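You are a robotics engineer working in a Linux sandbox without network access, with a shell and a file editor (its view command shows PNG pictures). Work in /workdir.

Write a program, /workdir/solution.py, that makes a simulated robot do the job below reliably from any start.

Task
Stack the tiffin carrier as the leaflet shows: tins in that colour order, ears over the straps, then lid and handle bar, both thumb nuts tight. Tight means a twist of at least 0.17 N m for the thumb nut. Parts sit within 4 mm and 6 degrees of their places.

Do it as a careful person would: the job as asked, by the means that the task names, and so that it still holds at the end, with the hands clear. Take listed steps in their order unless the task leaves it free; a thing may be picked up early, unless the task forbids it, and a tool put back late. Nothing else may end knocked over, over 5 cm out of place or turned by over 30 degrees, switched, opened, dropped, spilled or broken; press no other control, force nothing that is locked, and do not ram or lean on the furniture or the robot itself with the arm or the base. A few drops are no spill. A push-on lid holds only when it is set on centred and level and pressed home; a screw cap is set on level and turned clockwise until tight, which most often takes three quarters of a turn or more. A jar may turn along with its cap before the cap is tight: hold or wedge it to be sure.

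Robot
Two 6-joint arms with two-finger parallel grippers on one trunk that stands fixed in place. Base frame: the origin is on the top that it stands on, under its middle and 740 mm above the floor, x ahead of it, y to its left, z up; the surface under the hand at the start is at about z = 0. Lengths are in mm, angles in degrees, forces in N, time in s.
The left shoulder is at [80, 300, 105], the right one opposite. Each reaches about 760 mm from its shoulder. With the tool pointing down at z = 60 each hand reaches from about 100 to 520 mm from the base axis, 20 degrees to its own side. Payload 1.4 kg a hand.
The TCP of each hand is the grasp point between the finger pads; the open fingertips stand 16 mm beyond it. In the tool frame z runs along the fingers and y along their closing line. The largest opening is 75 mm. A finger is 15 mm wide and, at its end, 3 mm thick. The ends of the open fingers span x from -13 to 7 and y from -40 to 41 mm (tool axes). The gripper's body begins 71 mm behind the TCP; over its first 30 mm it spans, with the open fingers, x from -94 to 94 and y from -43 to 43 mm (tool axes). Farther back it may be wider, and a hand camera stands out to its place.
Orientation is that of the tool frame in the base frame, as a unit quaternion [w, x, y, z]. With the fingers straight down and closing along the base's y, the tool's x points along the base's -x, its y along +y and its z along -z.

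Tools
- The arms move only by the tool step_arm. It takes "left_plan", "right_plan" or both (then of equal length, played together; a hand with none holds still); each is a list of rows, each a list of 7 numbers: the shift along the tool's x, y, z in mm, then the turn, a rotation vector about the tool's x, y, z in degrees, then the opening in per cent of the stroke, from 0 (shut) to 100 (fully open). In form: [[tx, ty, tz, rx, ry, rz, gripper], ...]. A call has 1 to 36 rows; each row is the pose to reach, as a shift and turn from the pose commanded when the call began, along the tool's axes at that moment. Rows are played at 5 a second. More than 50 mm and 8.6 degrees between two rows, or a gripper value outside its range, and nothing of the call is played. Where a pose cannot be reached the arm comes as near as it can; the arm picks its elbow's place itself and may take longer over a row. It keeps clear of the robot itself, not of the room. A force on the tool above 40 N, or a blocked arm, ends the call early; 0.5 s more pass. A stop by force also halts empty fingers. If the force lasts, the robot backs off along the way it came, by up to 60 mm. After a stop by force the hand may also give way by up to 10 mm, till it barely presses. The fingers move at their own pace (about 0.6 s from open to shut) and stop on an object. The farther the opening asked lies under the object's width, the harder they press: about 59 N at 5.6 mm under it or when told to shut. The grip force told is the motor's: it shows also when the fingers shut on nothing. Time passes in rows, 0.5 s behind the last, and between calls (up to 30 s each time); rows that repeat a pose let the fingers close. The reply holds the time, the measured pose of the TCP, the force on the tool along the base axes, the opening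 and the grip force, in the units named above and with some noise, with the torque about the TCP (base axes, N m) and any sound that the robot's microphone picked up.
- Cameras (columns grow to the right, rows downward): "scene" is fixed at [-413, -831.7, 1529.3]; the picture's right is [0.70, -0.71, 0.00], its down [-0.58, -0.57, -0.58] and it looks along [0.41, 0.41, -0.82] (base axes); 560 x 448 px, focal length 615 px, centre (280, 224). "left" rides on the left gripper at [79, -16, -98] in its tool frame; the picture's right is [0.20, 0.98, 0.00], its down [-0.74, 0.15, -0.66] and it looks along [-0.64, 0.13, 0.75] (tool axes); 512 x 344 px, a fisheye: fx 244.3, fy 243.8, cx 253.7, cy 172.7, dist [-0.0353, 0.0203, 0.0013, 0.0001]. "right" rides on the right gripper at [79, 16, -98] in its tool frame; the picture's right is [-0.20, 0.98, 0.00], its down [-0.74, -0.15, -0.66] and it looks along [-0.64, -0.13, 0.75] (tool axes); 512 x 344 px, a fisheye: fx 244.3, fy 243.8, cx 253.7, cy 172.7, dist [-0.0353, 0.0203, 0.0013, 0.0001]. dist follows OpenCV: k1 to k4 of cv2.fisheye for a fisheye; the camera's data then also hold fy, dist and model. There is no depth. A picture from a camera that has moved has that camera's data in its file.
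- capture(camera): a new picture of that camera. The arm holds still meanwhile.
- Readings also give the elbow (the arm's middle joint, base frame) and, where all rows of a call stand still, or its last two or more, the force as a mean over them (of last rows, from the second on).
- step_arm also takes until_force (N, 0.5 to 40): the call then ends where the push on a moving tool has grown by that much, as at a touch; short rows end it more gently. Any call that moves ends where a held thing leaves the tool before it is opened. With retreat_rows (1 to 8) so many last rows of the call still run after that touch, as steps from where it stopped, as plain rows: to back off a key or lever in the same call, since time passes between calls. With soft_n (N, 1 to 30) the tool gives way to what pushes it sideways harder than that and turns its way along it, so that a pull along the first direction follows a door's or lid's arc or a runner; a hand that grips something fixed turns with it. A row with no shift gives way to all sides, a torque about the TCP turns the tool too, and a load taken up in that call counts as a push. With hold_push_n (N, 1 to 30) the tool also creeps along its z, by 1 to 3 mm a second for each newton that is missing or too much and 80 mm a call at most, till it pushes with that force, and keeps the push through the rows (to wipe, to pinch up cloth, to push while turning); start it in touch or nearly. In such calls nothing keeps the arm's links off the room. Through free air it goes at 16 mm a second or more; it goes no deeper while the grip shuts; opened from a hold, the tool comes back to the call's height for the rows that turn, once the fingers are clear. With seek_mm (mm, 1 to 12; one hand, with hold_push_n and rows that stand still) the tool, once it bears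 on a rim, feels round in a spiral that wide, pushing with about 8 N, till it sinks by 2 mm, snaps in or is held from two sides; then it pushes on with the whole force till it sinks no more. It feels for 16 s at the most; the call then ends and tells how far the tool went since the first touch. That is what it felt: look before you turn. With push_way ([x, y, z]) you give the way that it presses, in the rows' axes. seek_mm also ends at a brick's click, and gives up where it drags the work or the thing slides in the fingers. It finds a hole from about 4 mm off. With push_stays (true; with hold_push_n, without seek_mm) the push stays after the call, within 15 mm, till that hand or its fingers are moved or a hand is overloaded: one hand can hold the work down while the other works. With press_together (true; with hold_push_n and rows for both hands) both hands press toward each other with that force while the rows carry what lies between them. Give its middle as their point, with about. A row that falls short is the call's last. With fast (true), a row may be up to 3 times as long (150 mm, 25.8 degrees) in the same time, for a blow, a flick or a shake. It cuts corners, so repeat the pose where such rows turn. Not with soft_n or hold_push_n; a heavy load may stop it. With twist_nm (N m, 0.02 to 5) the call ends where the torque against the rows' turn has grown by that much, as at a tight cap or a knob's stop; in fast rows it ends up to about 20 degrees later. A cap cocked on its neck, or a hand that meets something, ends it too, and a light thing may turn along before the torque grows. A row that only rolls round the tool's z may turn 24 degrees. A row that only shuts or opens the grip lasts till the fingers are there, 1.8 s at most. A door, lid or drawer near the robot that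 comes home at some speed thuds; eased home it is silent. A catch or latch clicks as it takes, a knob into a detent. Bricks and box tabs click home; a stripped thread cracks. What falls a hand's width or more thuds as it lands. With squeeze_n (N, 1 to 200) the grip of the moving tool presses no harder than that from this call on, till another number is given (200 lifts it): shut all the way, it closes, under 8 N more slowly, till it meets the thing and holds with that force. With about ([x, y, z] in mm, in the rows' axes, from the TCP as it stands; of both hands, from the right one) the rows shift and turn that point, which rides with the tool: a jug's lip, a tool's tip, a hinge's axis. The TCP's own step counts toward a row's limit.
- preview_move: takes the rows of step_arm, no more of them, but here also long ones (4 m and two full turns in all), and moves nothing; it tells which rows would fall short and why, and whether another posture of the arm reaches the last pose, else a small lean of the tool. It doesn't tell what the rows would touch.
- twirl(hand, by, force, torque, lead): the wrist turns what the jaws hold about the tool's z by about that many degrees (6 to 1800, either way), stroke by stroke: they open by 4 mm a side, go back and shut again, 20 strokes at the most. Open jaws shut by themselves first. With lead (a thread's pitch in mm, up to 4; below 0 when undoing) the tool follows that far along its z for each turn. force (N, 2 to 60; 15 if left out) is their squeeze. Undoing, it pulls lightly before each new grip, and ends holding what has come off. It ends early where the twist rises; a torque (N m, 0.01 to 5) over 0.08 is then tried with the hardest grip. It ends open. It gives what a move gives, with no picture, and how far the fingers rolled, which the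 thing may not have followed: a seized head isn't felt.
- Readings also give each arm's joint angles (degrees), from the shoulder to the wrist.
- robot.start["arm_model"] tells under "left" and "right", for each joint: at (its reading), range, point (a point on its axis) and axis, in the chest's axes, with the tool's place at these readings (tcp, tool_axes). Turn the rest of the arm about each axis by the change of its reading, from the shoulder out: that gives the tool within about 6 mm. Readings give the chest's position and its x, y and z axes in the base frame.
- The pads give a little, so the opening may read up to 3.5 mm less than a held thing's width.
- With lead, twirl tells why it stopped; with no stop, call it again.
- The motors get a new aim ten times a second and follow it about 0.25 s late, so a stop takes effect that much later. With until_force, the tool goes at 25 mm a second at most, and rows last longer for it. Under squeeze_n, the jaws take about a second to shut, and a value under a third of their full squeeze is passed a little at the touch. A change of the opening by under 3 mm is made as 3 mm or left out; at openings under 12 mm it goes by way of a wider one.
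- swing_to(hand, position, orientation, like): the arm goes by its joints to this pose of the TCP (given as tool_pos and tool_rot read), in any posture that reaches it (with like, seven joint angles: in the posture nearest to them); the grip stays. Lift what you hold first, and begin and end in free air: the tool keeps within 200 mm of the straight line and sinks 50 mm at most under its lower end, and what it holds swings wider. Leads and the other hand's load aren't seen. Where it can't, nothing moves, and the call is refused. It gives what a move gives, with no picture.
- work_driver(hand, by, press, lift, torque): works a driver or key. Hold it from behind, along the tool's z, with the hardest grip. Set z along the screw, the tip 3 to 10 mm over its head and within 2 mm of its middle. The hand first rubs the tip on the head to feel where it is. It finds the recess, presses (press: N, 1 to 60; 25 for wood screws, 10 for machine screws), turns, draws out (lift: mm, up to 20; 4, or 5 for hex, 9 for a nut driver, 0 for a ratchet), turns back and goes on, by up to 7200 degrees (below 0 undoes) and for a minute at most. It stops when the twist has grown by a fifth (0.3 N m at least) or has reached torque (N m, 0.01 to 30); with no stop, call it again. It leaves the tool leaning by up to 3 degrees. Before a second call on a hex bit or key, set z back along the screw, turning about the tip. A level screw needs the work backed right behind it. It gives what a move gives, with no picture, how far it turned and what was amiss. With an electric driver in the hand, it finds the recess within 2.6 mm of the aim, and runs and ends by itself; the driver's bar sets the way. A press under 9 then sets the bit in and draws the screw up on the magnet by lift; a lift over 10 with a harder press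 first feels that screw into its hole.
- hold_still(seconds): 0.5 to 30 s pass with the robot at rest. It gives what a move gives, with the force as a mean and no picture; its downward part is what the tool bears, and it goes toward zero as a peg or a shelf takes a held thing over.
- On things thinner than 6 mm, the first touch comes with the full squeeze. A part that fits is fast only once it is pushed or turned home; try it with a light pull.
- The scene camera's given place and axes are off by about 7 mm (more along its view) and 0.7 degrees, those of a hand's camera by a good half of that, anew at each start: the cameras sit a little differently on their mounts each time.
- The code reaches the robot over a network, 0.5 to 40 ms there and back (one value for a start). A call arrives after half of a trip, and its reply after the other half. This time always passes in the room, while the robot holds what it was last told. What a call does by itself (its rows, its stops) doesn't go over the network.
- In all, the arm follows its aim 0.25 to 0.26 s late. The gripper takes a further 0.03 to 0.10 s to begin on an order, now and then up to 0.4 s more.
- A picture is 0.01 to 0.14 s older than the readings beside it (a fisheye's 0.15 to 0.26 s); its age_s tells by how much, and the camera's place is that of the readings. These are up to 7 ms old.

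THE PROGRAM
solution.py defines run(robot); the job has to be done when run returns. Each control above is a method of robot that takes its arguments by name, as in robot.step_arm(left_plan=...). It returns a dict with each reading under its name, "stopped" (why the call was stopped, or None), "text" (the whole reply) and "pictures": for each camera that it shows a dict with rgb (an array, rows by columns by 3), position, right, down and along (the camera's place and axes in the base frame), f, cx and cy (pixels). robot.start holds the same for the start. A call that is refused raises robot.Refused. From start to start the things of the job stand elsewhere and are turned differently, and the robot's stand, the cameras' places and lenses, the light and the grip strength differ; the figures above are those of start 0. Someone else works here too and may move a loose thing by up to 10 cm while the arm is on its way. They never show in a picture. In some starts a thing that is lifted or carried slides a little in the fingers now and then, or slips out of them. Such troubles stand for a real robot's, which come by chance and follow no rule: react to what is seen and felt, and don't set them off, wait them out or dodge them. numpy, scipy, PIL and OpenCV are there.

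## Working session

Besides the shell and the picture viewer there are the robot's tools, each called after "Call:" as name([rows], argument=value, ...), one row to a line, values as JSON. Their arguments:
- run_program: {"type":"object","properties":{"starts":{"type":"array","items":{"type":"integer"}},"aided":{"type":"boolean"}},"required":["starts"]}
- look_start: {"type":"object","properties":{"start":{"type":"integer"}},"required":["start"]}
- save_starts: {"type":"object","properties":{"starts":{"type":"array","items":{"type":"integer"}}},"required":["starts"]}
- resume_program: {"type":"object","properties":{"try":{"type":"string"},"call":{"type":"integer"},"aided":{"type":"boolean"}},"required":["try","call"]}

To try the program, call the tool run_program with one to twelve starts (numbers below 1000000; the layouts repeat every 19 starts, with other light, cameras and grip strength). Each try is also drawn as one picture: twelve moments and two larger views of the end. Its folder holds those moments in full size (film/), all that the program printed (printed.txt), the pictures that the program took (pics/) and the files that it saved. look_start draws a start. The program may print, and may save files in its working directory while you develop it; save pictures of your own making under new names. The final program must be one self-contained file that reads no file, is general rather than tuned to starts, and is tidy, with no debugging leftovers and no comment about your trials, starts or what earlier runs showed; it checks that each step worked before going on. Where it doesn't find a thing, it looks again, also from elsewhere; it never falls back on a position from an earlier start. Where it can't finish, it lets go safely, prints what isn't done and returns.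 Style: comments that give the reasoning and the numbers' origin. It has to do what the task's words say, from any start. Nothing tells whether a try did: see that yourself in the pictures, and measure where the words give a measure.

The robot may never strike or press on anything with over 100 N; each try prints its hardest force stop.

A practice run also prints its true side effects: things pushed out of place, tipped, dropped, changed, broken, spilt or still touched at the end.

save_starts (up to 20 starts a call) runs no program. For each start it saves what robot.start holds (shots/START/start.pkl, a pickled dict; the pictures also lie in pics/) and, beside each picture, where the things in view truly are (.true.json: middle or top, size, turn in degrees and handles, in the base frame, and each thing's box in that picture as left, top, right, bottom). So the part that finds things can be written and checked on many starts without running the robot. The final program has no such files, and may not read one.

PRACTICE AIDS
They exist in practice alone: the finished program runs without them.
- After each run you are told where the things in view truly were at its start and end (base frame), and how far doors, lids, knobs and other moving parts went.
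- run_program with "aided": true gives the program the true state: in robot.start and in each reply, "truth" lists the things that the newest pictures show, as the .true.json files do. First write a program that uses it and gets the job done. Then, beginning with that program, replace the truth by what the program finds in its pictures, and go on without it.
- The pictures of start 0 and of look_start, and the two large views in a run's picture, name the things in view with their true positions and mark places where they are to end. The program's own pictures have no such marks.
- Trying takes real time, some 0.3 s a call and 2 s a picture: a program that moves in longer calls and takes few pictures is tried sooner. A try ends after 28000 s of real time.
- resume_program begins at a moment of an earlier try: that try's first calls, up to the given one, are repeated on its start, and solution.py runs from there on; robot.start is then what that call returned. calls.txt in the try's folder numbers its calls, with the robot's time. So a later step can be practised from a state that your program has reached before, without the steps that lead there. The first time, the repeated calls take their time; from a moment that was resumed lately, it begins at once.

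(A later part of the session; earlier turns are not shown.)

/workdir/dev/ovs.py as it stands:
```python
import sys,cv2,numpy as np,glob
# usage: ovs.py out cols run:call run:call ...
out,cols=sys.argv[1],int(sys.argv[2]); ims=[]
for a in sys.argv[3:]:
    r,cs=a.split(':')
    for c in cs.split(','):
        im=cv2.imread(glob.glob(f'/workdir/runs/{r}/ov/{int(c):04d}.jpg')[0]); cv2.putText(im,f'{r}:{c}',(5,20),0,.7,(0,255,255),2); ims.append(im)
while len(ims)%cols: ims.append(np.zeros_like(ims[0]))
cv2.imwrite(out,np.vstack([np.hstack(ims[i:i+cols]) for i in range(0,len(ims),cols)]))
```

```bash
cd /workdir; cat src/b_shapes.py
```

```text
# ---------------------------------------------------------------- shapes

BOTH = (-1, 1)

# What sets the inner side of an edge apart from its outer side.
ANY, DARK, LIGHT, STEEL, GREEN, BRASS = range(6)


class Solid:
    """A box, or with round_ a cylinder along its z: it hides what is behind it and is kept clear of."""

    def __init__(self, centre, half, round_=False, axes=None):
        self.T, self.half, self.round = pose(axes, centre), np.array(half, float), round_

    def moved(self, T):
        T = T @ self.T
        return Solid(T[:3, 3], self.half, self.round, T[:3, :3])

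    def local(self, points):
        return (points - self.T[:3, 3]) @ self.T[:3, :3]

    def distance(self, points):
        p = np.abs(self.local(points))
        if self.round:
            p = np.stack([np.hypot(p[..., 0], p[..., 1]), p[..., 2]], -1) - self.half[1:]
        else:
            p = p - self.half
        return np.sqrt((np.maximum(p, 0) ** 2).sum(-1)) + np.minimum(p.max(-1), 0)

    def hides(self, eye, points, grow):
        """Whether the lines of sight from eye to points pass through the solid, grown by so much."""
        o, half = self.local(eye), self.half + grow
        d = self.local(points) - o + 1e-9
        near, far = (-np.sign(d) * half - o) / d, (np.sign(d) * half - o) / d
        if self.round:
            a, b = (d[..., :2] ** 2).sum(-1), d[..., :2] @ o[:2]
            room = b * b - a * (o[:2] @ o[:2] - half[0] ** 2)
            root = np.sign(room) * np.sqrt(np.abs(room))
            near[..., :2], far[..., :2] = ((-b - root) / a)[..., None], ((-b + root) / a)[..., None]
        return np.maximum(near.max(-1), 0) < np.minimum(far.min(-1), 1)


class Hull:
    """The convex body round some corners; it only hides."""

    def __init__(self, corners):
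        self.faces = ConvexHull(corners).equations

    def hides(self, eye, points, grow):
        outward = (points - eye) @ self.faces[:, :3].T + 1e-9
        crossing = (grow - self.faces @ [*eye, 1]) / outward
        return np.where(outward < 0, crossing, 0).max(-1, initial=0) < np.where(outward > 0, crossing, 1).min(-1, initial=1)


def block(x0, x1, half_y, z0, z1):
    return Solid([(x0 + x1) / 2, 0, (z0 + z1) / 2], [abs(x1 - x0) / 2, half_y, (z1 - z0) / 2])


def drum(radius, z0, z1, x=0.0):
    return Solid([x, 0, (z0 + z1) / 2], [radius, radius, (z1 - z0) / 2], True)


def beads(points, radius):
    """Balls as rows of x, y, z and radius: what moves is checked against solids in this form."""
    return np.c_[points, np.full(len(points), radius)]


def edges(points, along, outward, kind):
    """Samples of an edge as rows: place (3), direction (3), the way off the part (3), kind."""
    rows = np.empty((len(points), 10))
    rows[:, :3], rows[:, 3:6], rows[:, 6:9], rows[:, 9] = points, along, outward, kind
    return rows


def line(a, b, outward, kind, count):
    a, b = np.array(a, float), np.array(b, float)
    share = (np.arange(count) + 1.0) / (count + 1)
    return edges(a + share[:, None] * (b - a), unit(b - a), outward, kind)


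def ring(radius, z, kind, count, x=0.0):
    a = (np.arange(count) + 0.5) * 2 * np.pi / count
    out = np.stack([np.cos(a), np.sin(a), 0 * a], -1)
    return edges(out * radius + [x, 0, z], out[:, [1, 0, 2]] * [-1, 1, 0], out, kind)


def oblong(x0, x1, half_y, z, kind, counts, way=1):
    """The four sides of a level rectangle; counts are for the sides at x0, at x1 and along x."""
    out = np.sign(x1 - x0) * way
    return np.vstack([line([x0, -half_y, z], [x0, half_y, z], [-out, 0, 0], kind, counts[0]),
                      line([x1, -half_y, z], [x1, half_y, z], [out, 0, 0], kind, counts[1])]
                     + [line([x0, s * half_y, z], [x1, s * half_y, z], [0, s * way, 0], kind, counts[2])
                        for s in BOTH])


def flanks(core, radius, eye):
    """Both outlines, as seen from eye, of a round rod or wire whose middle runs along core."""
    out = unit(np.cross(core[:, 3:6], core[:, :3] - eye))
    # Blur keeps the two edges of a thin line about a pixel (0.004 rad) from its middle.
    radius = np.maximum(radius, 0.004 * np.linalg.norm(core[:, :3] - eye, axis=1, keepdims=True))
    return np.vstack([edges(core[:, :3] + s * radius * out, core[:, 3:6], s * out, core[:, 9]) for s in BOTH])


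def brim(radius, z, round_off, kind, count, eye):
    """The outline, as seen from eye, of a round plate whose edge is rounded off."""
    core = ring(radius - round_off, z, kind, count)
    both = flanks(core, round_off, eye)
    return both[(both[:, 6:9] * np.tile(core[:, 6:9], (2, 1))).sum(1) > 0]


def sides(radius, z0, z1, kind, count, eye, x=0.0):
    """The two upright outlines of a cylinder as seen from eye."""
    foot = np.array([x, 0.0, 0.0])
    turn = np.degrees(np.arccos(radius / max(apart(eye, foot), radius)))
    ways = [flat(heading(eye - foot) + s * turn) for s in BOTH]
    return np.vstack([line(foot + radius * w + z0 * UP, foot + radius * w + z1 * UP, w, kind, count) for w in ways])


def facing(rows, eye):
    """Which samples of a ring lie on the side of its cylinder that eye sees."""
    return ((eye - rows[:, :3]) * rows[:, 6:9]).sum(1) > 0


# The parts. Their axes: z up from the middle of the underside, x through the straps, ears or holes.
# All sizes (mm) were measured by fitting these edges to close pictures of the parts.

SPAN = 68.5  # from the carrier's middle to each strap
BOARD = 8.0  # the thickness of the boards that the parts are laid out on
# Heights of the parts' undersides in the finished carrier. Each tin's foot sinks 4 mm into the rim below it.
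TIN_SEATS = [8.5, 49.4, 90.3]
LID_SEAT, BAR_SEAT, NUT_SEAT = 129.5, 157.0, 163.0
THREAD, PITCH = 5.0, 0.8  # a nut drops onto its M5 stud until it is this far above its seat


class Shape:
    """A kind of part: `outline` is the level figure it is searched by, `edges` are what it is measured by."""
    round = False     # it looks the same at any turn
    bold = False      # its outline is unmistakable
    grounded = False  # it stands upright on the table itself
    sight = 560.0     # it is measured from up to this far
    close = 200, 290  # and best from this far
    room = 90.0       # two of a kind can't stand nearer to each other than this
    plenty = 40       # so many telling edge samples have to be in view for a find or a miss to count
    enough = 0.6      # the share of them that a right fit finds
    width = None      # how thick it is where the fingers take it
    outline, solids, balls = None, (), None

    def edges(self, eye):
        raise NotImplementedError

    def groups(self, rows):
        """Sets of edge samples, each of which has to be found for a fit to be right."""
        return [rows[:, 9] != ANY]

    def likely(self, view, sighting):
        """Whether a match of the edges also has the part's colours: much else here is round, too."""
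        return True

    def swatches(self, eye):
        """Sets of points whose colours matter."""
        return []


class Frame(Shape):
    grounded, sight, plenty, enough = True, 470.0, 110, 0.52
    DISC, DISC_Z, DISC_EDGE = 62.8, 6.8, 0.5
    TAB_X, TAB_Y, TAB_Z = 76.5, 9.2, 7.0
    STRAP_X, STRAP_Y, STRAP_TOP = 2.4, 6.9, 156.6
    STUD, STUD_TOP = 2.4, 173.0

    def __init__(self):
        self.outline = ring(self.DISC, self.DISC_Z, STEEL, 32)
        self.solids = [drum(self.DISC - 1, 0, self.DISC_Z - 0.5)]
        for x in (-SPAN, SPAN):
            self.solids += [block(x - self.STRAP_X, x + self.STRAP_X, self.STRAP_Y, 0, self.STRAP_TOP),
                            drum(self.STUD, self.STRAP_TOP - 1, self.STUD_TOP, x)]

    def edges(self, eye):
        rows = [brim(self.DISC, self.DISC_Z, self.DISC_EDGE, STEEL, 60, eye)]
        for s in BOTH:
            x = s * SPAN
            # The steel mirrors its surroundings, so only that level faces are lighter than upright ones is sure.
            top = oblong(x - self.STRAP_X, x + self.STRAP_X, self.STRAP_Y, self.STRAP_TOP, ANY, (4, 4, 1))
            top[facing(top, eye), 9] = LIGHT
            rows += [oblong(s * self.DISC, s * self.TAB_X, self.TAB_Y, self.TAB_Z, STEEL, (0, 3, 2)), top,
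                     sides(self.STUD, self.STRAP_TOP, self.STUD_TOP, ANY, 8, eye, x)]
            tip = brim(self.STUD, self.STUD_TOP - 0.9, 0.9, ANY, 10, eye - [x, 0, 0]) + np.eye(10)[0] * x
            rows += [tip[(eye - tip[:, :3])[:, :2] @ (eye[:2] - [x, 0]) > apart(eye, [x, 0, 0]) ** 2]]
            rows += [line([x + dx, y, 10], [x + dx, y, 162], [dx, y, 0], ANY, 16)
                     for dx in (-self.STRAP_X, self.STRAP_X) for y in (-self.STRAP_Y, self.STRAP_Y)]
        return np.vstack(rows)

    def groups(self, rows):
        high = rows[:, 2] > 10
        return [~high] + [high & (rows[:, 0] * s > 0) for s in BOTH]

    def likely(self, view, sighting):
        grey = most(traits(view.patch(sighting.T, ring(50, self.DISC_Z, ANY, 24)))[:, STEEL] > -0.2)
        # A tin's white inside is much like the disc, but has a dark rim all round.
        rim = ring(self.DISC + 2.9, self.DISC_Z, DARK, 40)
        uv, normal = view.lay(rim, sighting.T)
        rimmed = most((view.rate(rim, uv, normal, 1.3) > 0.3)[view.shows(uv)])
        return grey and not rimmed and self.groups(sighting.rows)[0].sum() > 40


class Tin(Shape):
    bold, plenty = True, 100
    RIM, RIM_Z, WIRE = 58.5, 43.65, 1.3
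    WALL, WALL_FOOT = 59.9, 3.9
    EAR_X, EAR_Y, EAR_FOOT, EAR_TOP = 74.9, 10.9, 27.2, 36.8
    SLOT_X, SLOT_Y = 3.45, 8.0
    width = 2 * WIRE

    def __init__(self):
        inner = ring(self.RIM - self.WIRE, self.RIM_Z, LIGHT, 32)
        self.outline = np.vstack([inner, ring(self.RIM + self.WIRE, self.RIM_Z, DARK, 32)[::2]])
        self.solids = [drum(self.WALL - 1, 0, self.RIM_Z - 2)]
        self.solids += [block(s * self.RIM, s * self.EAR_X, self.EAR_Y, self.EAR_FOOT, self.EAR_TOP) for s in BOTH]
        self.balls = np.vstack([beads(ring(49, z, ANY, 16)[:, :3], 12) for z in (12, 34)]
                               + [beads([[0, 0, 40]], 40), beads([[s * 67, 0, 32] for s in BOTH], 12)])

    def edges(self, eye):
        foot = ring(self.WALL, self.WALL_FOOT, ANY, 80)
        foot = foot[facing(foot, eye)]
        foot[:, 6:9] = -UP
        rows = [flanks(ring(self.RIM, self.RIM_Z, DARK, 60), self.WIRE, eye), sides(self.WALL, 16, 42, ANY, 6, eye), foot]
        for s in BOTH:
            near, far = s * (SPAN - self.SLOT_X), s * (SPAN + self.SLOT_X)
            rows += [oblong(s * 60, s * self.EAR_X, self.EAR_Y, self.EAR_TOP, STEEL, (0, 5, 4)),
                     oblong(near, far, self.SLOT_Y, self.EAR_TOP, LIGHT, (3, 3, 2), -1),
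                     oblong(s * 60, s * self.EAR_X, self.EAR_Y, self.EAR_FOOT, ANY, (0, 3, 2))]
            rows += [line([s * self.EAR_X, y, self.EAR_FOOT], [s * self.EAR_X, y, self.EAR_TOP], [s, y, 0], ANY, 3)
                     for y in (-self.EAR_Y, self.EAR_Y)]
        return np.vstack(rows)

    def swatches(self, eye):
        # The outer wall between its white pattern and its ears, where it faces the camera.
        rows = ring(self.WALL, 24, ANY, 40)
        return [rows[(unit(eye - rows[:, :3]) * rows[:, 6:9]).sum(1) > 0.3, :3]]


class Lid(Shape):
    round = bold = True
    EDGE, EDGE_Z = 60.0, 8.0
    KNOB, KNOB_FOOT, KNOB_TOP = 9.5, 15.0, 27.0
    SHOULDER = np.array([40.0, 0.0, 11.5])  # a point on its dome
    width = 2 * KNOB

    def __init__(self):
        self.outline = ring(self.EDGE, self.EDGE_Z, GREEN, 32)
        self.solids = [drum(self.EDGE - 1, 0, self.EDGE_Z - 0.5), drum(30, 0, 12),
                       drum(self.KNOB - 1, 0, self.KNOB_TOP)]
        self.balls = np.vstack([beads(ring(radius, 8, ANY, count)[:, :3], 8) for radius, count in ((53, 24), (30, 12))])

    def edges(self, eye):
        return np.vstack([ring(self.EDGE, self.EDGE_Z, GREEN, 60), ring(self.KNOB - 0.5, self.KNOB_TOP, LIGHT, 12),
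                          sides(self.KNOB, self.KNOB_FOOT, self.KNOB_TOP, BRASS, 2, eye)])

    def likely(self, view, sighting):
        return most(traits(view.patch(sighting.T, ring(45, 11, ANY, 24)))[:, GREEN] > 0.06)


class Bar(Shape):
    END, SIDE, TOP, HOLE = 79.9, 8.9, 6.0, 2.9
    GRIP, GRIP_X, GRIP_Z = 7.3, 17.7, 36.3
    POST, POST_X = 2.8, 24.0
    width = 2 * GRIP

    def __init__(self):
        self.outline = oblong(-self.END, self.END, self.SIDE, self.TOP, STEEL, (2, 2, 10))
        self.solids = [block(-self.END, self.END, self.SIDE, 0, self.TOP),
                       Solid([0, 0, self.GRIP_Z], [self.GRIP, self.GRIP, self.GRIP_X], True, spin(1, 90))]
        self.solids += [drum(self.POST, 0, self.GRIP_Z + 2, s * self.POST_X) for s in BOTH]
        self.balls = beads([[x, 0, 10] for x in np.linspace(-72, 72, 13)], 10)

    def edges(self, eye):
        core = line([-self.GRIP_X, 0, self.GRIP_Z], [self.GRIP_X, 0, self.GRIP_Z], UP, DARK, 6)
        rows = [oblong(-self.END, self.END, self.SIDE, self.TOP, STEEL, (5, 5, 20)), flanks(core, self.GRIP, eye)]
        for s in BOTH:
            rows += [ring(self.HOLE, self.TOP, DARK, 8, s * SPAN), sides(self.POST, 6, 28, ANY, 3, eye, s * self.POST_X)]
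        return np.vstack(rows)

    def likely(self, view, sighting):
        # Its long sides alone would also fit when it is slid along itself.
        return most(sighting.found[np.abs(sighting.rows[:, 6]) > 0.8])


class Nut(Shape):
    round, sight, close, room, plenty, enough = True, 380.0, (130, 190), 15.0, 34, 0.72
    RIM, FOOT, TOP, BORE, HUB = 12.25, 4.3, 14.0, 2.4, 5.6
    MIDDLE = (FOOT + TOP) / 2 * UP
    width = 2 * RIM

    def __init__(self):
        self.solids = [drum(self.RIM, self.FOOT, self.TOP), drum(self.HUB, 0, self.FOOT + 1)]
        self.balls = beads(ring(7, 7, ANY, 6)[:, :3], 6)

    def edges(self, eye):
        rows = [sides(self.RIM, self.FOOT, self.TOP, BRASS, 5, eye), sides(self.HUB, 0, self.FOOT, BRASS, 2, eye)]
        for radius, z, way, count in ((self.RIM, self.TOP, 1, 42), (self.RIM, self.FOOT, -1, 42), (self.HUB, 0, -1, 20)):
            rim = ring(radius, z, BRASS, count)
            near, slant = facing(rim, eye), way * unit(eye - z * UP)[2]
            rim[near, 6:9] = way * UP
            # Where two of its own faces meet in the picture, both sides are brass.
            behind = rim[:, :3] + 0.7 * rim[:, 6:9]
            behind = [solid.hides(eye, 2 * behind - eye, 0) for solid in self.solids]
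            rim[np.any(behind, axis=0), 9] = ANY
            rows.append(rim)
            if slant > 0.35 and z != self.FOOT:
                rows.append(ring(self.BORE, z, DARK, 10))
        return np.vstack(rows)

    def groups(self, rows):
        return [rows[:, 9] == BRASS, rows[:, 9] == DARK]

    def likely(self, view, sighting):
        return most(traits(view.patch(sighting.T, ring(7, 9, ANY, 16)))[:, BRASS] > 0.35)


class Leaflet(Shape):
    """An A3 sheet that leans back by 30 degrees. Its origin is under its lower edge's middle, x points into it."""
    grounded, sight = True, 700.0
    SHEET = pose(spin(1, -60), [0, 0, 4.3])  # on the sheet, x runs up it and y to the left
    HIGH, HALF = 301.7, 210.7
    LID_AT, LID = (46.0, -101.0), 34.0  # the green lid in the drawing "from above"
    STACK_AT, BANDS = 103.0, (22.0, 35.5, 48.0)  # the finished carrier, and its tins from the lowest up

    def __init__(self):
        lid = ring(self.LID, 0, GREEN, 20)
        lid[:, :2] += self.LID_AT
        rows = np.vstack([oblong(0, self.HIGH, self.HALF, 0, LIGHT, (20, 12, 12)), lid[np.abs(lid[:, 6]) > 0.3]])
        self.outline = np.c_[apply(self.SHEET, rows[:, :3]), rows[:, 3:6] @ self.SHEET[:3, :3].T,
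                             rows[:, 6:9] @ self.SHEET[:3, :3].T, rows[:, 9]]
        self.solids = [block(0, self.HIGH, self.HALF, -6, 0).moved(self.SHEET), block(70, 193, self.HALF, 0, 110)]

    def edges(self, eye):
        return self.outline

    def likely(self, view, sighting):
        return most(sighting.found[sighting.rows[:, 9] == GREEN])

    def swatches(self, eye):
        return [apply(self.SHEET, [[up, self.STACK_AT + y, 0.5] for y in range(-10, 11, 2)]) for up in self.BANDS]


FRAME, TIN, LID, BAR, NUT, LEAFLET = Frame(), Tin(), Lid(), Bar(), Nut(), Leaflet()
```

```bash
cd /workdir; ls runs | tail -14; grep -a -n "SETBACK\|NO VANT" runs/028_start56/dev.txt | head -8; grep -av "TRUTH" runs/028_start56/dev.txt | sed -n '/order/,$p' | head -50 | cut -c1-200; cat dev/harness.py
```

```text
027_start7
027_start8
028_start38
028_start41
028_start42
028_start44
028_start45
028_start46
028_start48
028_start49
028_start50
028_start51
028_start54
028_start56
27:60 92s SETBACK the right arm stopped (stopped in row 10 (right hand): the held thing left the tool; the commanded pose is now the measured one) ['stack_tin', 'mate', 'glide', 'follow', 'lead']
30:70 104s NO VANTAGE right [ 281.71 -149.25   19.90] 0
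31:70 104s NO VANTAGE right [ 281.71 -149.25   19.90] 0
32:70 104s NO VANTAGE right [ 281.71 -149.25   19.90] 0
33:70 104s NO VANTAGE right [ 281.71 -149.25   19.90] 0
34:70 104s NO VANTAGE right [ 281.71 -149.25   19.90] 0
35:70 104s NO VANTAGE right [ 281.71 -149.25   19.90] 0
36:70 104s NO VANTAGE right [ 281.71 -149.25   19.90] 0
34 64s order [0.81 0.99 0.99]
34 64s CHECKPOINT 2
34 64s order [0.81 0.99 0.99]
34 64s best r 197 room 11.9 margin 16.7 cost 1.6 [ 31.00 -24.00  18.00 -19.00  27.00  38.00]
34 64s best r 213 room 14.5 margin 13.6 cost 1.6 [ 29.00 -23.00  17.00 -16.00  29.00  44.00]
37 69s look r 0.5 tin0:0.93/160/10 tin1:0.72/87/3 tin2:0.74/143/7 fra4:0.65/190/10 lea5:0.96/44/3 | 
38 71s settle 0 [ 1.30 -0.17  1.35  0.01 -0.24  0.35]
39 72s closed tin 3.6 57.9 [-0.57 -0.14 -0.91 -0.17  0.11 -0.20]
42 75s look r 0.2 tin0:0.96/110/7 tin1:0.66/115/2 tin2:0.73/141/4 fra4:0.72/195/6 | 
42 75s in hand [ 3.30 -0.31  0.68 -0.61 -0.12  3.35] [0.74 0.82 1.17 0.25 0.25 0.81] sag [-0.02 -0.02 -0.07 -0.02  0.02  0.02]
45 79s look r 0.5 tin0:0.93/110/0 tin2:0.89/159/2 fra4:0.79/98/0 bar6:0.95/35/2 | 
45 79s   REL tin err [-0.16  0.48  0.18] -0.14 true [ -3.52   6.97 206.00] 0.00 tilt 4 0
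57 88s settle 11 [-4.35 -3.78 -1.08  0.92 -0.93 -0.74]
59 89s look r 0.3 tin0:0.92/110/0 tin2:0.88/159/1 tin1:1.00/36/0 fra4:0.77/79/0 bar6:0.91/42/2 | 
59 89s   REL tin err [-0.61  0.63  0.59] 0.16 true [ -1.57   6.52 215.00] 0.00 tilt 6 0
60 92s NOTE step_arm {'stopped': 'stopped in row 10 (right hand): the held thing left the tool; the commanded pose is now the measured one', 'stopped in row 10 (right hand)': 'the held thing left the 
60 92s SETBACK the right arm stopped (stopped in row 10 (right hand): the held thing left the tool; the commanded pose is now the measured one) ['stack_tin', 'mate', 'glide', 'follow', 'lead']
66 98s look r 0.9 tin2:0.91/161/4 lea5:1.00/19/5 bar6:0.92/35/2 | tin0:0.18/143/-1 fra4:0.20/56/-1
70 104s look r 0.9 tin2:0.88/94/1 tin1:0.75/128/3 lea5:1.00/50/1 tin0:0.91/159/0 | fra4:0.23/192/-1
70 104s NO VANTAGE right [ 281.71 -149.25   19.90] 0
70 104s NO VANTAGE right [ 281.71 -149.25   19.90] 0
70 104s NO VANTAGE right [ 281.71 -149.25   19.90] 0
70 104s NO VANTAGE right [ 281.71 -149.25   19.90] 0
70 104s NO VANTAGE right [ 281.71 -149.25   19.90] 0
70 104s NO VANTAGE right [ 281.71 -149.25   19.90] 0
70 104s NO VANTAGE right [ 281.71 -149.25   19.90] 0
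70 104s SETBACK the frame is nowhere to be seen ['recover', 'find_frame']
72 108s NO VANTAGE right [ 281.71 -149.25   19.90] 0
72 108s NO VANTAGE right [ 281.71 -149.25   19.90] 0
72 108s NO VANTAGE right [ 281.71 -149.25   19.90] 0
72 108s NO VANTAGE right [ 281.71 -149.25   19.90] 0
72 108s NO VANTAGE right [ 281.71 -149.25   19.90] 0
72 108s NO VANTAGE right [ 281.71 -149.25   19.90] 0
72 108s NO VANTAGE right [ 281.71 -149.25   19.90] 0
72 108s NO VANTAGE right [ 281.71 -149.25   19.90] 0
72 108s SETBACK the frame is nowhere to be seen ['recover', 'find_frame']
74 113s NO VANTAGE right [ 281.71 -149.25   19.90] 0
74 113s NO VANTAGE right [ 281.71 -149.25   19.90] 0
74 113s NO VANTAGE right [ 281.71 -149.25   19.90] 0
74 113s NO VANTAGE right [ 281.71 -149.25   19.90] 0
74 113s NO VANTAGE right [ 281.71 -149.25   19.90] 0
74 113s NO VANTAGE right [ 281.71 -149.25   19.90] 0
74 113s NO VANTAGE right [ 281.71 -149.25   19.90] 0
74 113s NO VANTAGE right [ 281.71 -149.25   19.90] 0
74 113s SETBACK the frame is nowhere to be seen ['recover', 'find_frame']
76 117s NO VANTAGE right [ 281.71 -149.25   19.90] 0
76 117s NO VANTAGE right [ 281.71 -149.25   19.90] 0
76 117s NO VANTAGE right [ 281.71 -149.25   19.90] 0
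76 117s NO VANTAGE right [ 281.71 -149.25   19.90] 0
76 117s NO VANTAGE right [ 281.71 -149.25   19.90] 0


# ================================================================ development harness (not in the final program)
import pickle, time, os, io, sys, traceback

SHAPES = dict(FRAME=FRAME, TIN=TIN, LID=LID, BAR=BAR, NUT=NUT, LEAFLET=LEAFLET)
TRUE_NAMES = {TIN: 'tiffin tin', FRAME: 'tiffin carrier frame', LID: 'tiffin lid', BAR: 'handle bar', NUT: 'thumb nut', LEAFLET: 'tiffin carrier leaflet'}
np.set_printoptions(precision=2, suppress=True, linewidth=200, floatmode='fixed')
DEV = dict(n=0, clock=0.0, out='.', log=None, truth={}, overlay=True)


def say(*a):
    if DEV['log'] is None:
        DEV['log'] = open(DEV['out'] + '/dev.txt', 'w')
    print('%d %.0fs' % (DEV['n'], DEV['clock']), *a, file=DEV['log'], flush=True)


class Recorder:
    def __init__(self, robot):
        self.robot, self.start, self.Refused = robot, robot.start, robot.Refused
        self.file = open('calls.pkl', 'wb')
        self.put('start', {}, robot.start)

    def put(self, name, kw, r):
        r = dict(r)
        r['pictures'] = {k: {**p, 'rgb': cv2.imencode('.png', np.asarray(p['rgb']))[1]} for k, p in r.get('pictures', {}).items()}
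        pickle.dump((name, kw, r), self.file); self.file.flush()

    def __getattr__(self, name):
        def call(**kw):
            DEV['n'] += 1
            try:
                r = getattr(self.robot, name)(**kw)
            except self.Refused as e:
                self.put(name, kw, {'refused': str(e)}); say('REFUSED', name, e)
                raise
            self.put(name, kw, r); noted(name, r)
            return r
        return call


KNOWN_KEYS = ('tool_pos', 'tool_rot', 'contact_force', 'torque', 'gripper_width', 'finger_force', 'joint angles', 'elbow', 'chest', 'clock', 'text', 'pictures', 'truth', 'taken', 'joints allow', 'arm_model', 'mean force', 'stops so far')


def noted(name, r):
    DEV['clock'] = r.get('clock', DEV['clock'])
    extra = {k: v for k, v in r.items() if v is not None and not any(w in k for w in KNOWN_KEYS)}
    if extra: say('NOTE', name, extra)
    if name == 'capture': DEV['truth'] = r.get('truth') or []


def overlay(world, view, seen, s=2):
    im = cv2.resize(np.clip(view.rgb[..., ::-1], 0, 255).astype(np.uint8), None, fx=s, fy=s, interpolation=cv2.INTER_CUBIC)
    def put(uv, col):
        for u in np.round((uv + .5) * s - .5).astype(int):
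            if 0 <= u[0] < im.shape[1] and 0 <= u[1] < im.shape[0]: cv2.circle(im, tuple(map(int, u)), 1, col, -1)
    for p in world.known():
        if p in seen:
            uv = view.project(apply(p.place(), seen[p].rows[:, :3])); put(uv[seen[p].found], (255, 255, 0)); put(uv[~seen[p].found], (0, 0, 255))
        else:
            put(in_view(view, p.shape, p.place(), world.solids([p]))[1], (255, 0, 255))
    return im[::-1, ::-1].copy()


_look = World.look


def dev_look(self, arm, *a, **k):
    t = time.process_time()
    seen = _look(self, arm, *a, **k)
    say('look', arm.hand[0], '%.1f' % (time.process_time() - t), ' '.join('%s%d:%.2f/%d/%.0f%s' % (p.name.split()[-1][:3], self.parts.index(p), s.share, s.count, s.surprise, 'M' * int(getattr(s, 'moved', 0))) for p, s in seen.items()), '|', ' '.join('%s%d:%.2f/%d/%.0f' % (p.name.split()[-1][:3], self.parts.index(p), s.share, s.count, getattr(s, 'surprise', -1)) for p, s in self.failed))
    self.failed = []
    if DEV['overlay']:
        os.makedirs(DEV['out'] + '/ov', exist_ok=True)
        cv2.imwrite(DEV['out'] + '/ov/%04d.jpg' % DEV['n'], overlay(self, self.view, seen), [cv2.IMWRITE_JPEG_QUALITY, 88])
    if DEV.get('hook'): DEV['hook'](self, arm, seen)
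    return seen


World.look = dev_look


class Saver(pickle.Pickler):
    def persistent_id(self, o):
        if isinstance(o, Shape): return next(k for k, v in SHAPES.items() if v is o)
        if isinstance(o, type) and globals().get(o.__name__) is o and o.__module__ == __name__: return o.__name__
        if type(o).__name__ in ('Recorder', 'Replayer'): return 'ROBOT'


class Loader(pickle.Unpickler):
    def persistent_load(self, k):
        return DEV['robot'] if k == 'ROBOT' else globals()[k]


def checkpoint(job):
    job.done = getattr(job, 'done', 0) + 1
    say('CHECKPOINT', job.done)
    if DEV['out'] == '/tmp': return
    os.makedirs(DEV['out'] + '/ck', exist_ok=True)
    with open(DEV['out'] + '/ck/%d.pkl' % DEV['n'], 'wb') as f: Saver(f).dump((job, CHANCE.bit_generator.state))


def restore(path, robot):
    DEV['robot'] = robot
    job, CHANCE.bit_generator.state = Loader(open(path, 'rb')).load()
    DEV['n'] = int(os.path.basename(path)[:-4])
    return job


def report(world):
    for a in world.arms: say(a.hand, 'stand', gap(pose(None, a.chain.base), a.parent.T), 'off', a.offset, 'bend', a.bend, 'cam', a.camera.T[:3, 3], '+-', np.sqrt(world.spread.diagonal()[a.camera.at][:3]), 'fr', a.friction)
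    for p in world.parts:
        say(p.name, None if p.T is None else (p.middle().round(1).tolist(), round(heading(p.place()[:3, 0]), 1), round(float(tilt(p.place())), 1)))


def nut_truth(label=''):
    say('TRUTH', label, [(t['name'][:5], t['centre'], t['yaw'], t['tilt'], *[(k, v) for k, v in t.items() if k not in ('name', 'centre', 'yaw', 'tilt', 'size', 'foot_top_z')]) for t in DEV['truth'] if t['name'] in ('thumb nut', 'handle bar') and t['centre'][2] > 100])


def feel(arm, label=''):
    r = arm.reply
    say(label, 'F', r[arm.hand + '_contact_force'], 'T', r[arm.hand + '_torque'], 'Tz %.3f' % (read_pose(r, arm.hand)[:3, 2] @ r[arm.hand + '_torque']), 'w', arm.width, r[arm.hand + '_finger_force'], 'q', arm.q.round(0).astype(int), r['stopped'] or '')
```

```bash
cd /workdir; ls runs/028_start56 runs/028_start56/ov runs/028_start56/ck; rm -f /tmp/a.jpg; python3 dev/ovs.py /tmp/a.jpg 2 028_start56:59,66,70; cat dev/t11.py; cat dev/t16.py
```

```text
runs/028_start56:
calls.pkl
calls.txt
ck
dev.txt
events.pkl
film
film.png
ov
pics
printed.txt
solution.py

runs/028_start56/ck:
30.pkl
34.pkl

runs/028_start56/ov:
0008.jpg
0011.jpg
0014.jpg
0017.jpg
0020.jpg
0024.jpg
0027.jpg
0030.jpg
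0034.jpg
0037.jpg
0042.jpg
0045.jpg
0059.jpg
0066.jpg
0070.jpg
# dry run of the whole job on the kinematic fake
__name__='x'
exec(open('/workdir/dev/t6.py').read())
_s=Turner.measure
def see_nut(s,**k): s.nut.T[2,3]=max(NUT_SEAT,s.nut.T[2,3]-3); return _s(s,**k)
Turner.measure=see_nut
_w=Turner.twists
def twists(s,*a):
    for t in _w(s,*a): yield 1.0*(s.arm.opening==0)
Turner.twists=twists
_l=Handling.let_go
def let_go(s,*a): _l(s,*a); DEV['w']=0
Handling.let_go=let_go
_lo=Job.lower
def lower(s,seat):
    p=s.right.held; s.right.glide(s.tool_at(seat)); s.let_go(s.right,s.world.frame,p.shape.width); p.T=seat.copy(); assert s.sits(p,seat)
Job.lower=lower
_st=Turner.steady
def steady(s,h,t): print('   ',s.arm.hand,'lean',s.lean,'helper lean %.0f'%(180-tilt(t)),end=''); _st(s,h,t); h.follow(h.posture(t)[None])
Turner.steady=steady
for n in map(int,sys.argv[1:]):
    job=fake_job(n); t=time.process_time(); say('=====',n)
    steps=job.steps()[2:]
    while steps and job.persist(steps[0][1]): steps.pop(0)
    print(n,[s[0] for s in steps][:1],job.persist(job.stand_back),'%.0fs cpu, %.0fs sim'%(time.process_time()-t,job.right.robot.t),flush=True)
# dry run in which every first and second offer misses
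import sys
args=sys.argv[1:]; sys.argv=sys.argv[:1]
exec(open('/workdir/dev/t11.py').read())
_o=Job.offer; cnt=[0]
def offer(s,target,points,play,both):
    T=_o(s,target,points,play,both); cnt[0]+=1
    if cnt[0]%3==2:
        P=apply(s.world.frame.place()@target,points); l,r=s.left.camera.middle(),s.right.camera.middle()
        p=min(P,key=lambda p:np.linalg.norm(s.left.lens.pixels(apply(inv(s.left.camera.place()),p))-s.left.lens.centre))
        print(' %s:%s'%(s.right.held.name[-3:],'%.0f/%.0f/%.0f'%(np.linalg.norm(l-p),np.degrees(np.arcsin(unit(l-p)[2])),np.degrees(np.arccos(unit(l-p)@unit(r-p)))) if both else 'NONE'),end='')
    return T if cnt[0]%3==0 else raised(T,5.5)
Job.offer=offer
for n in map(int,args):
    job=fake_job(n); t=time.process_time(); say('=====',n)
    steps=job.steps()[2:-2]
    while steps and job.persist(steps[0][1]): steps.pop(0)
    print(' |',n,[s[0] for s in steps][:1],'%.0fs cpu'%(time.process_time()-t),flush=True)
```

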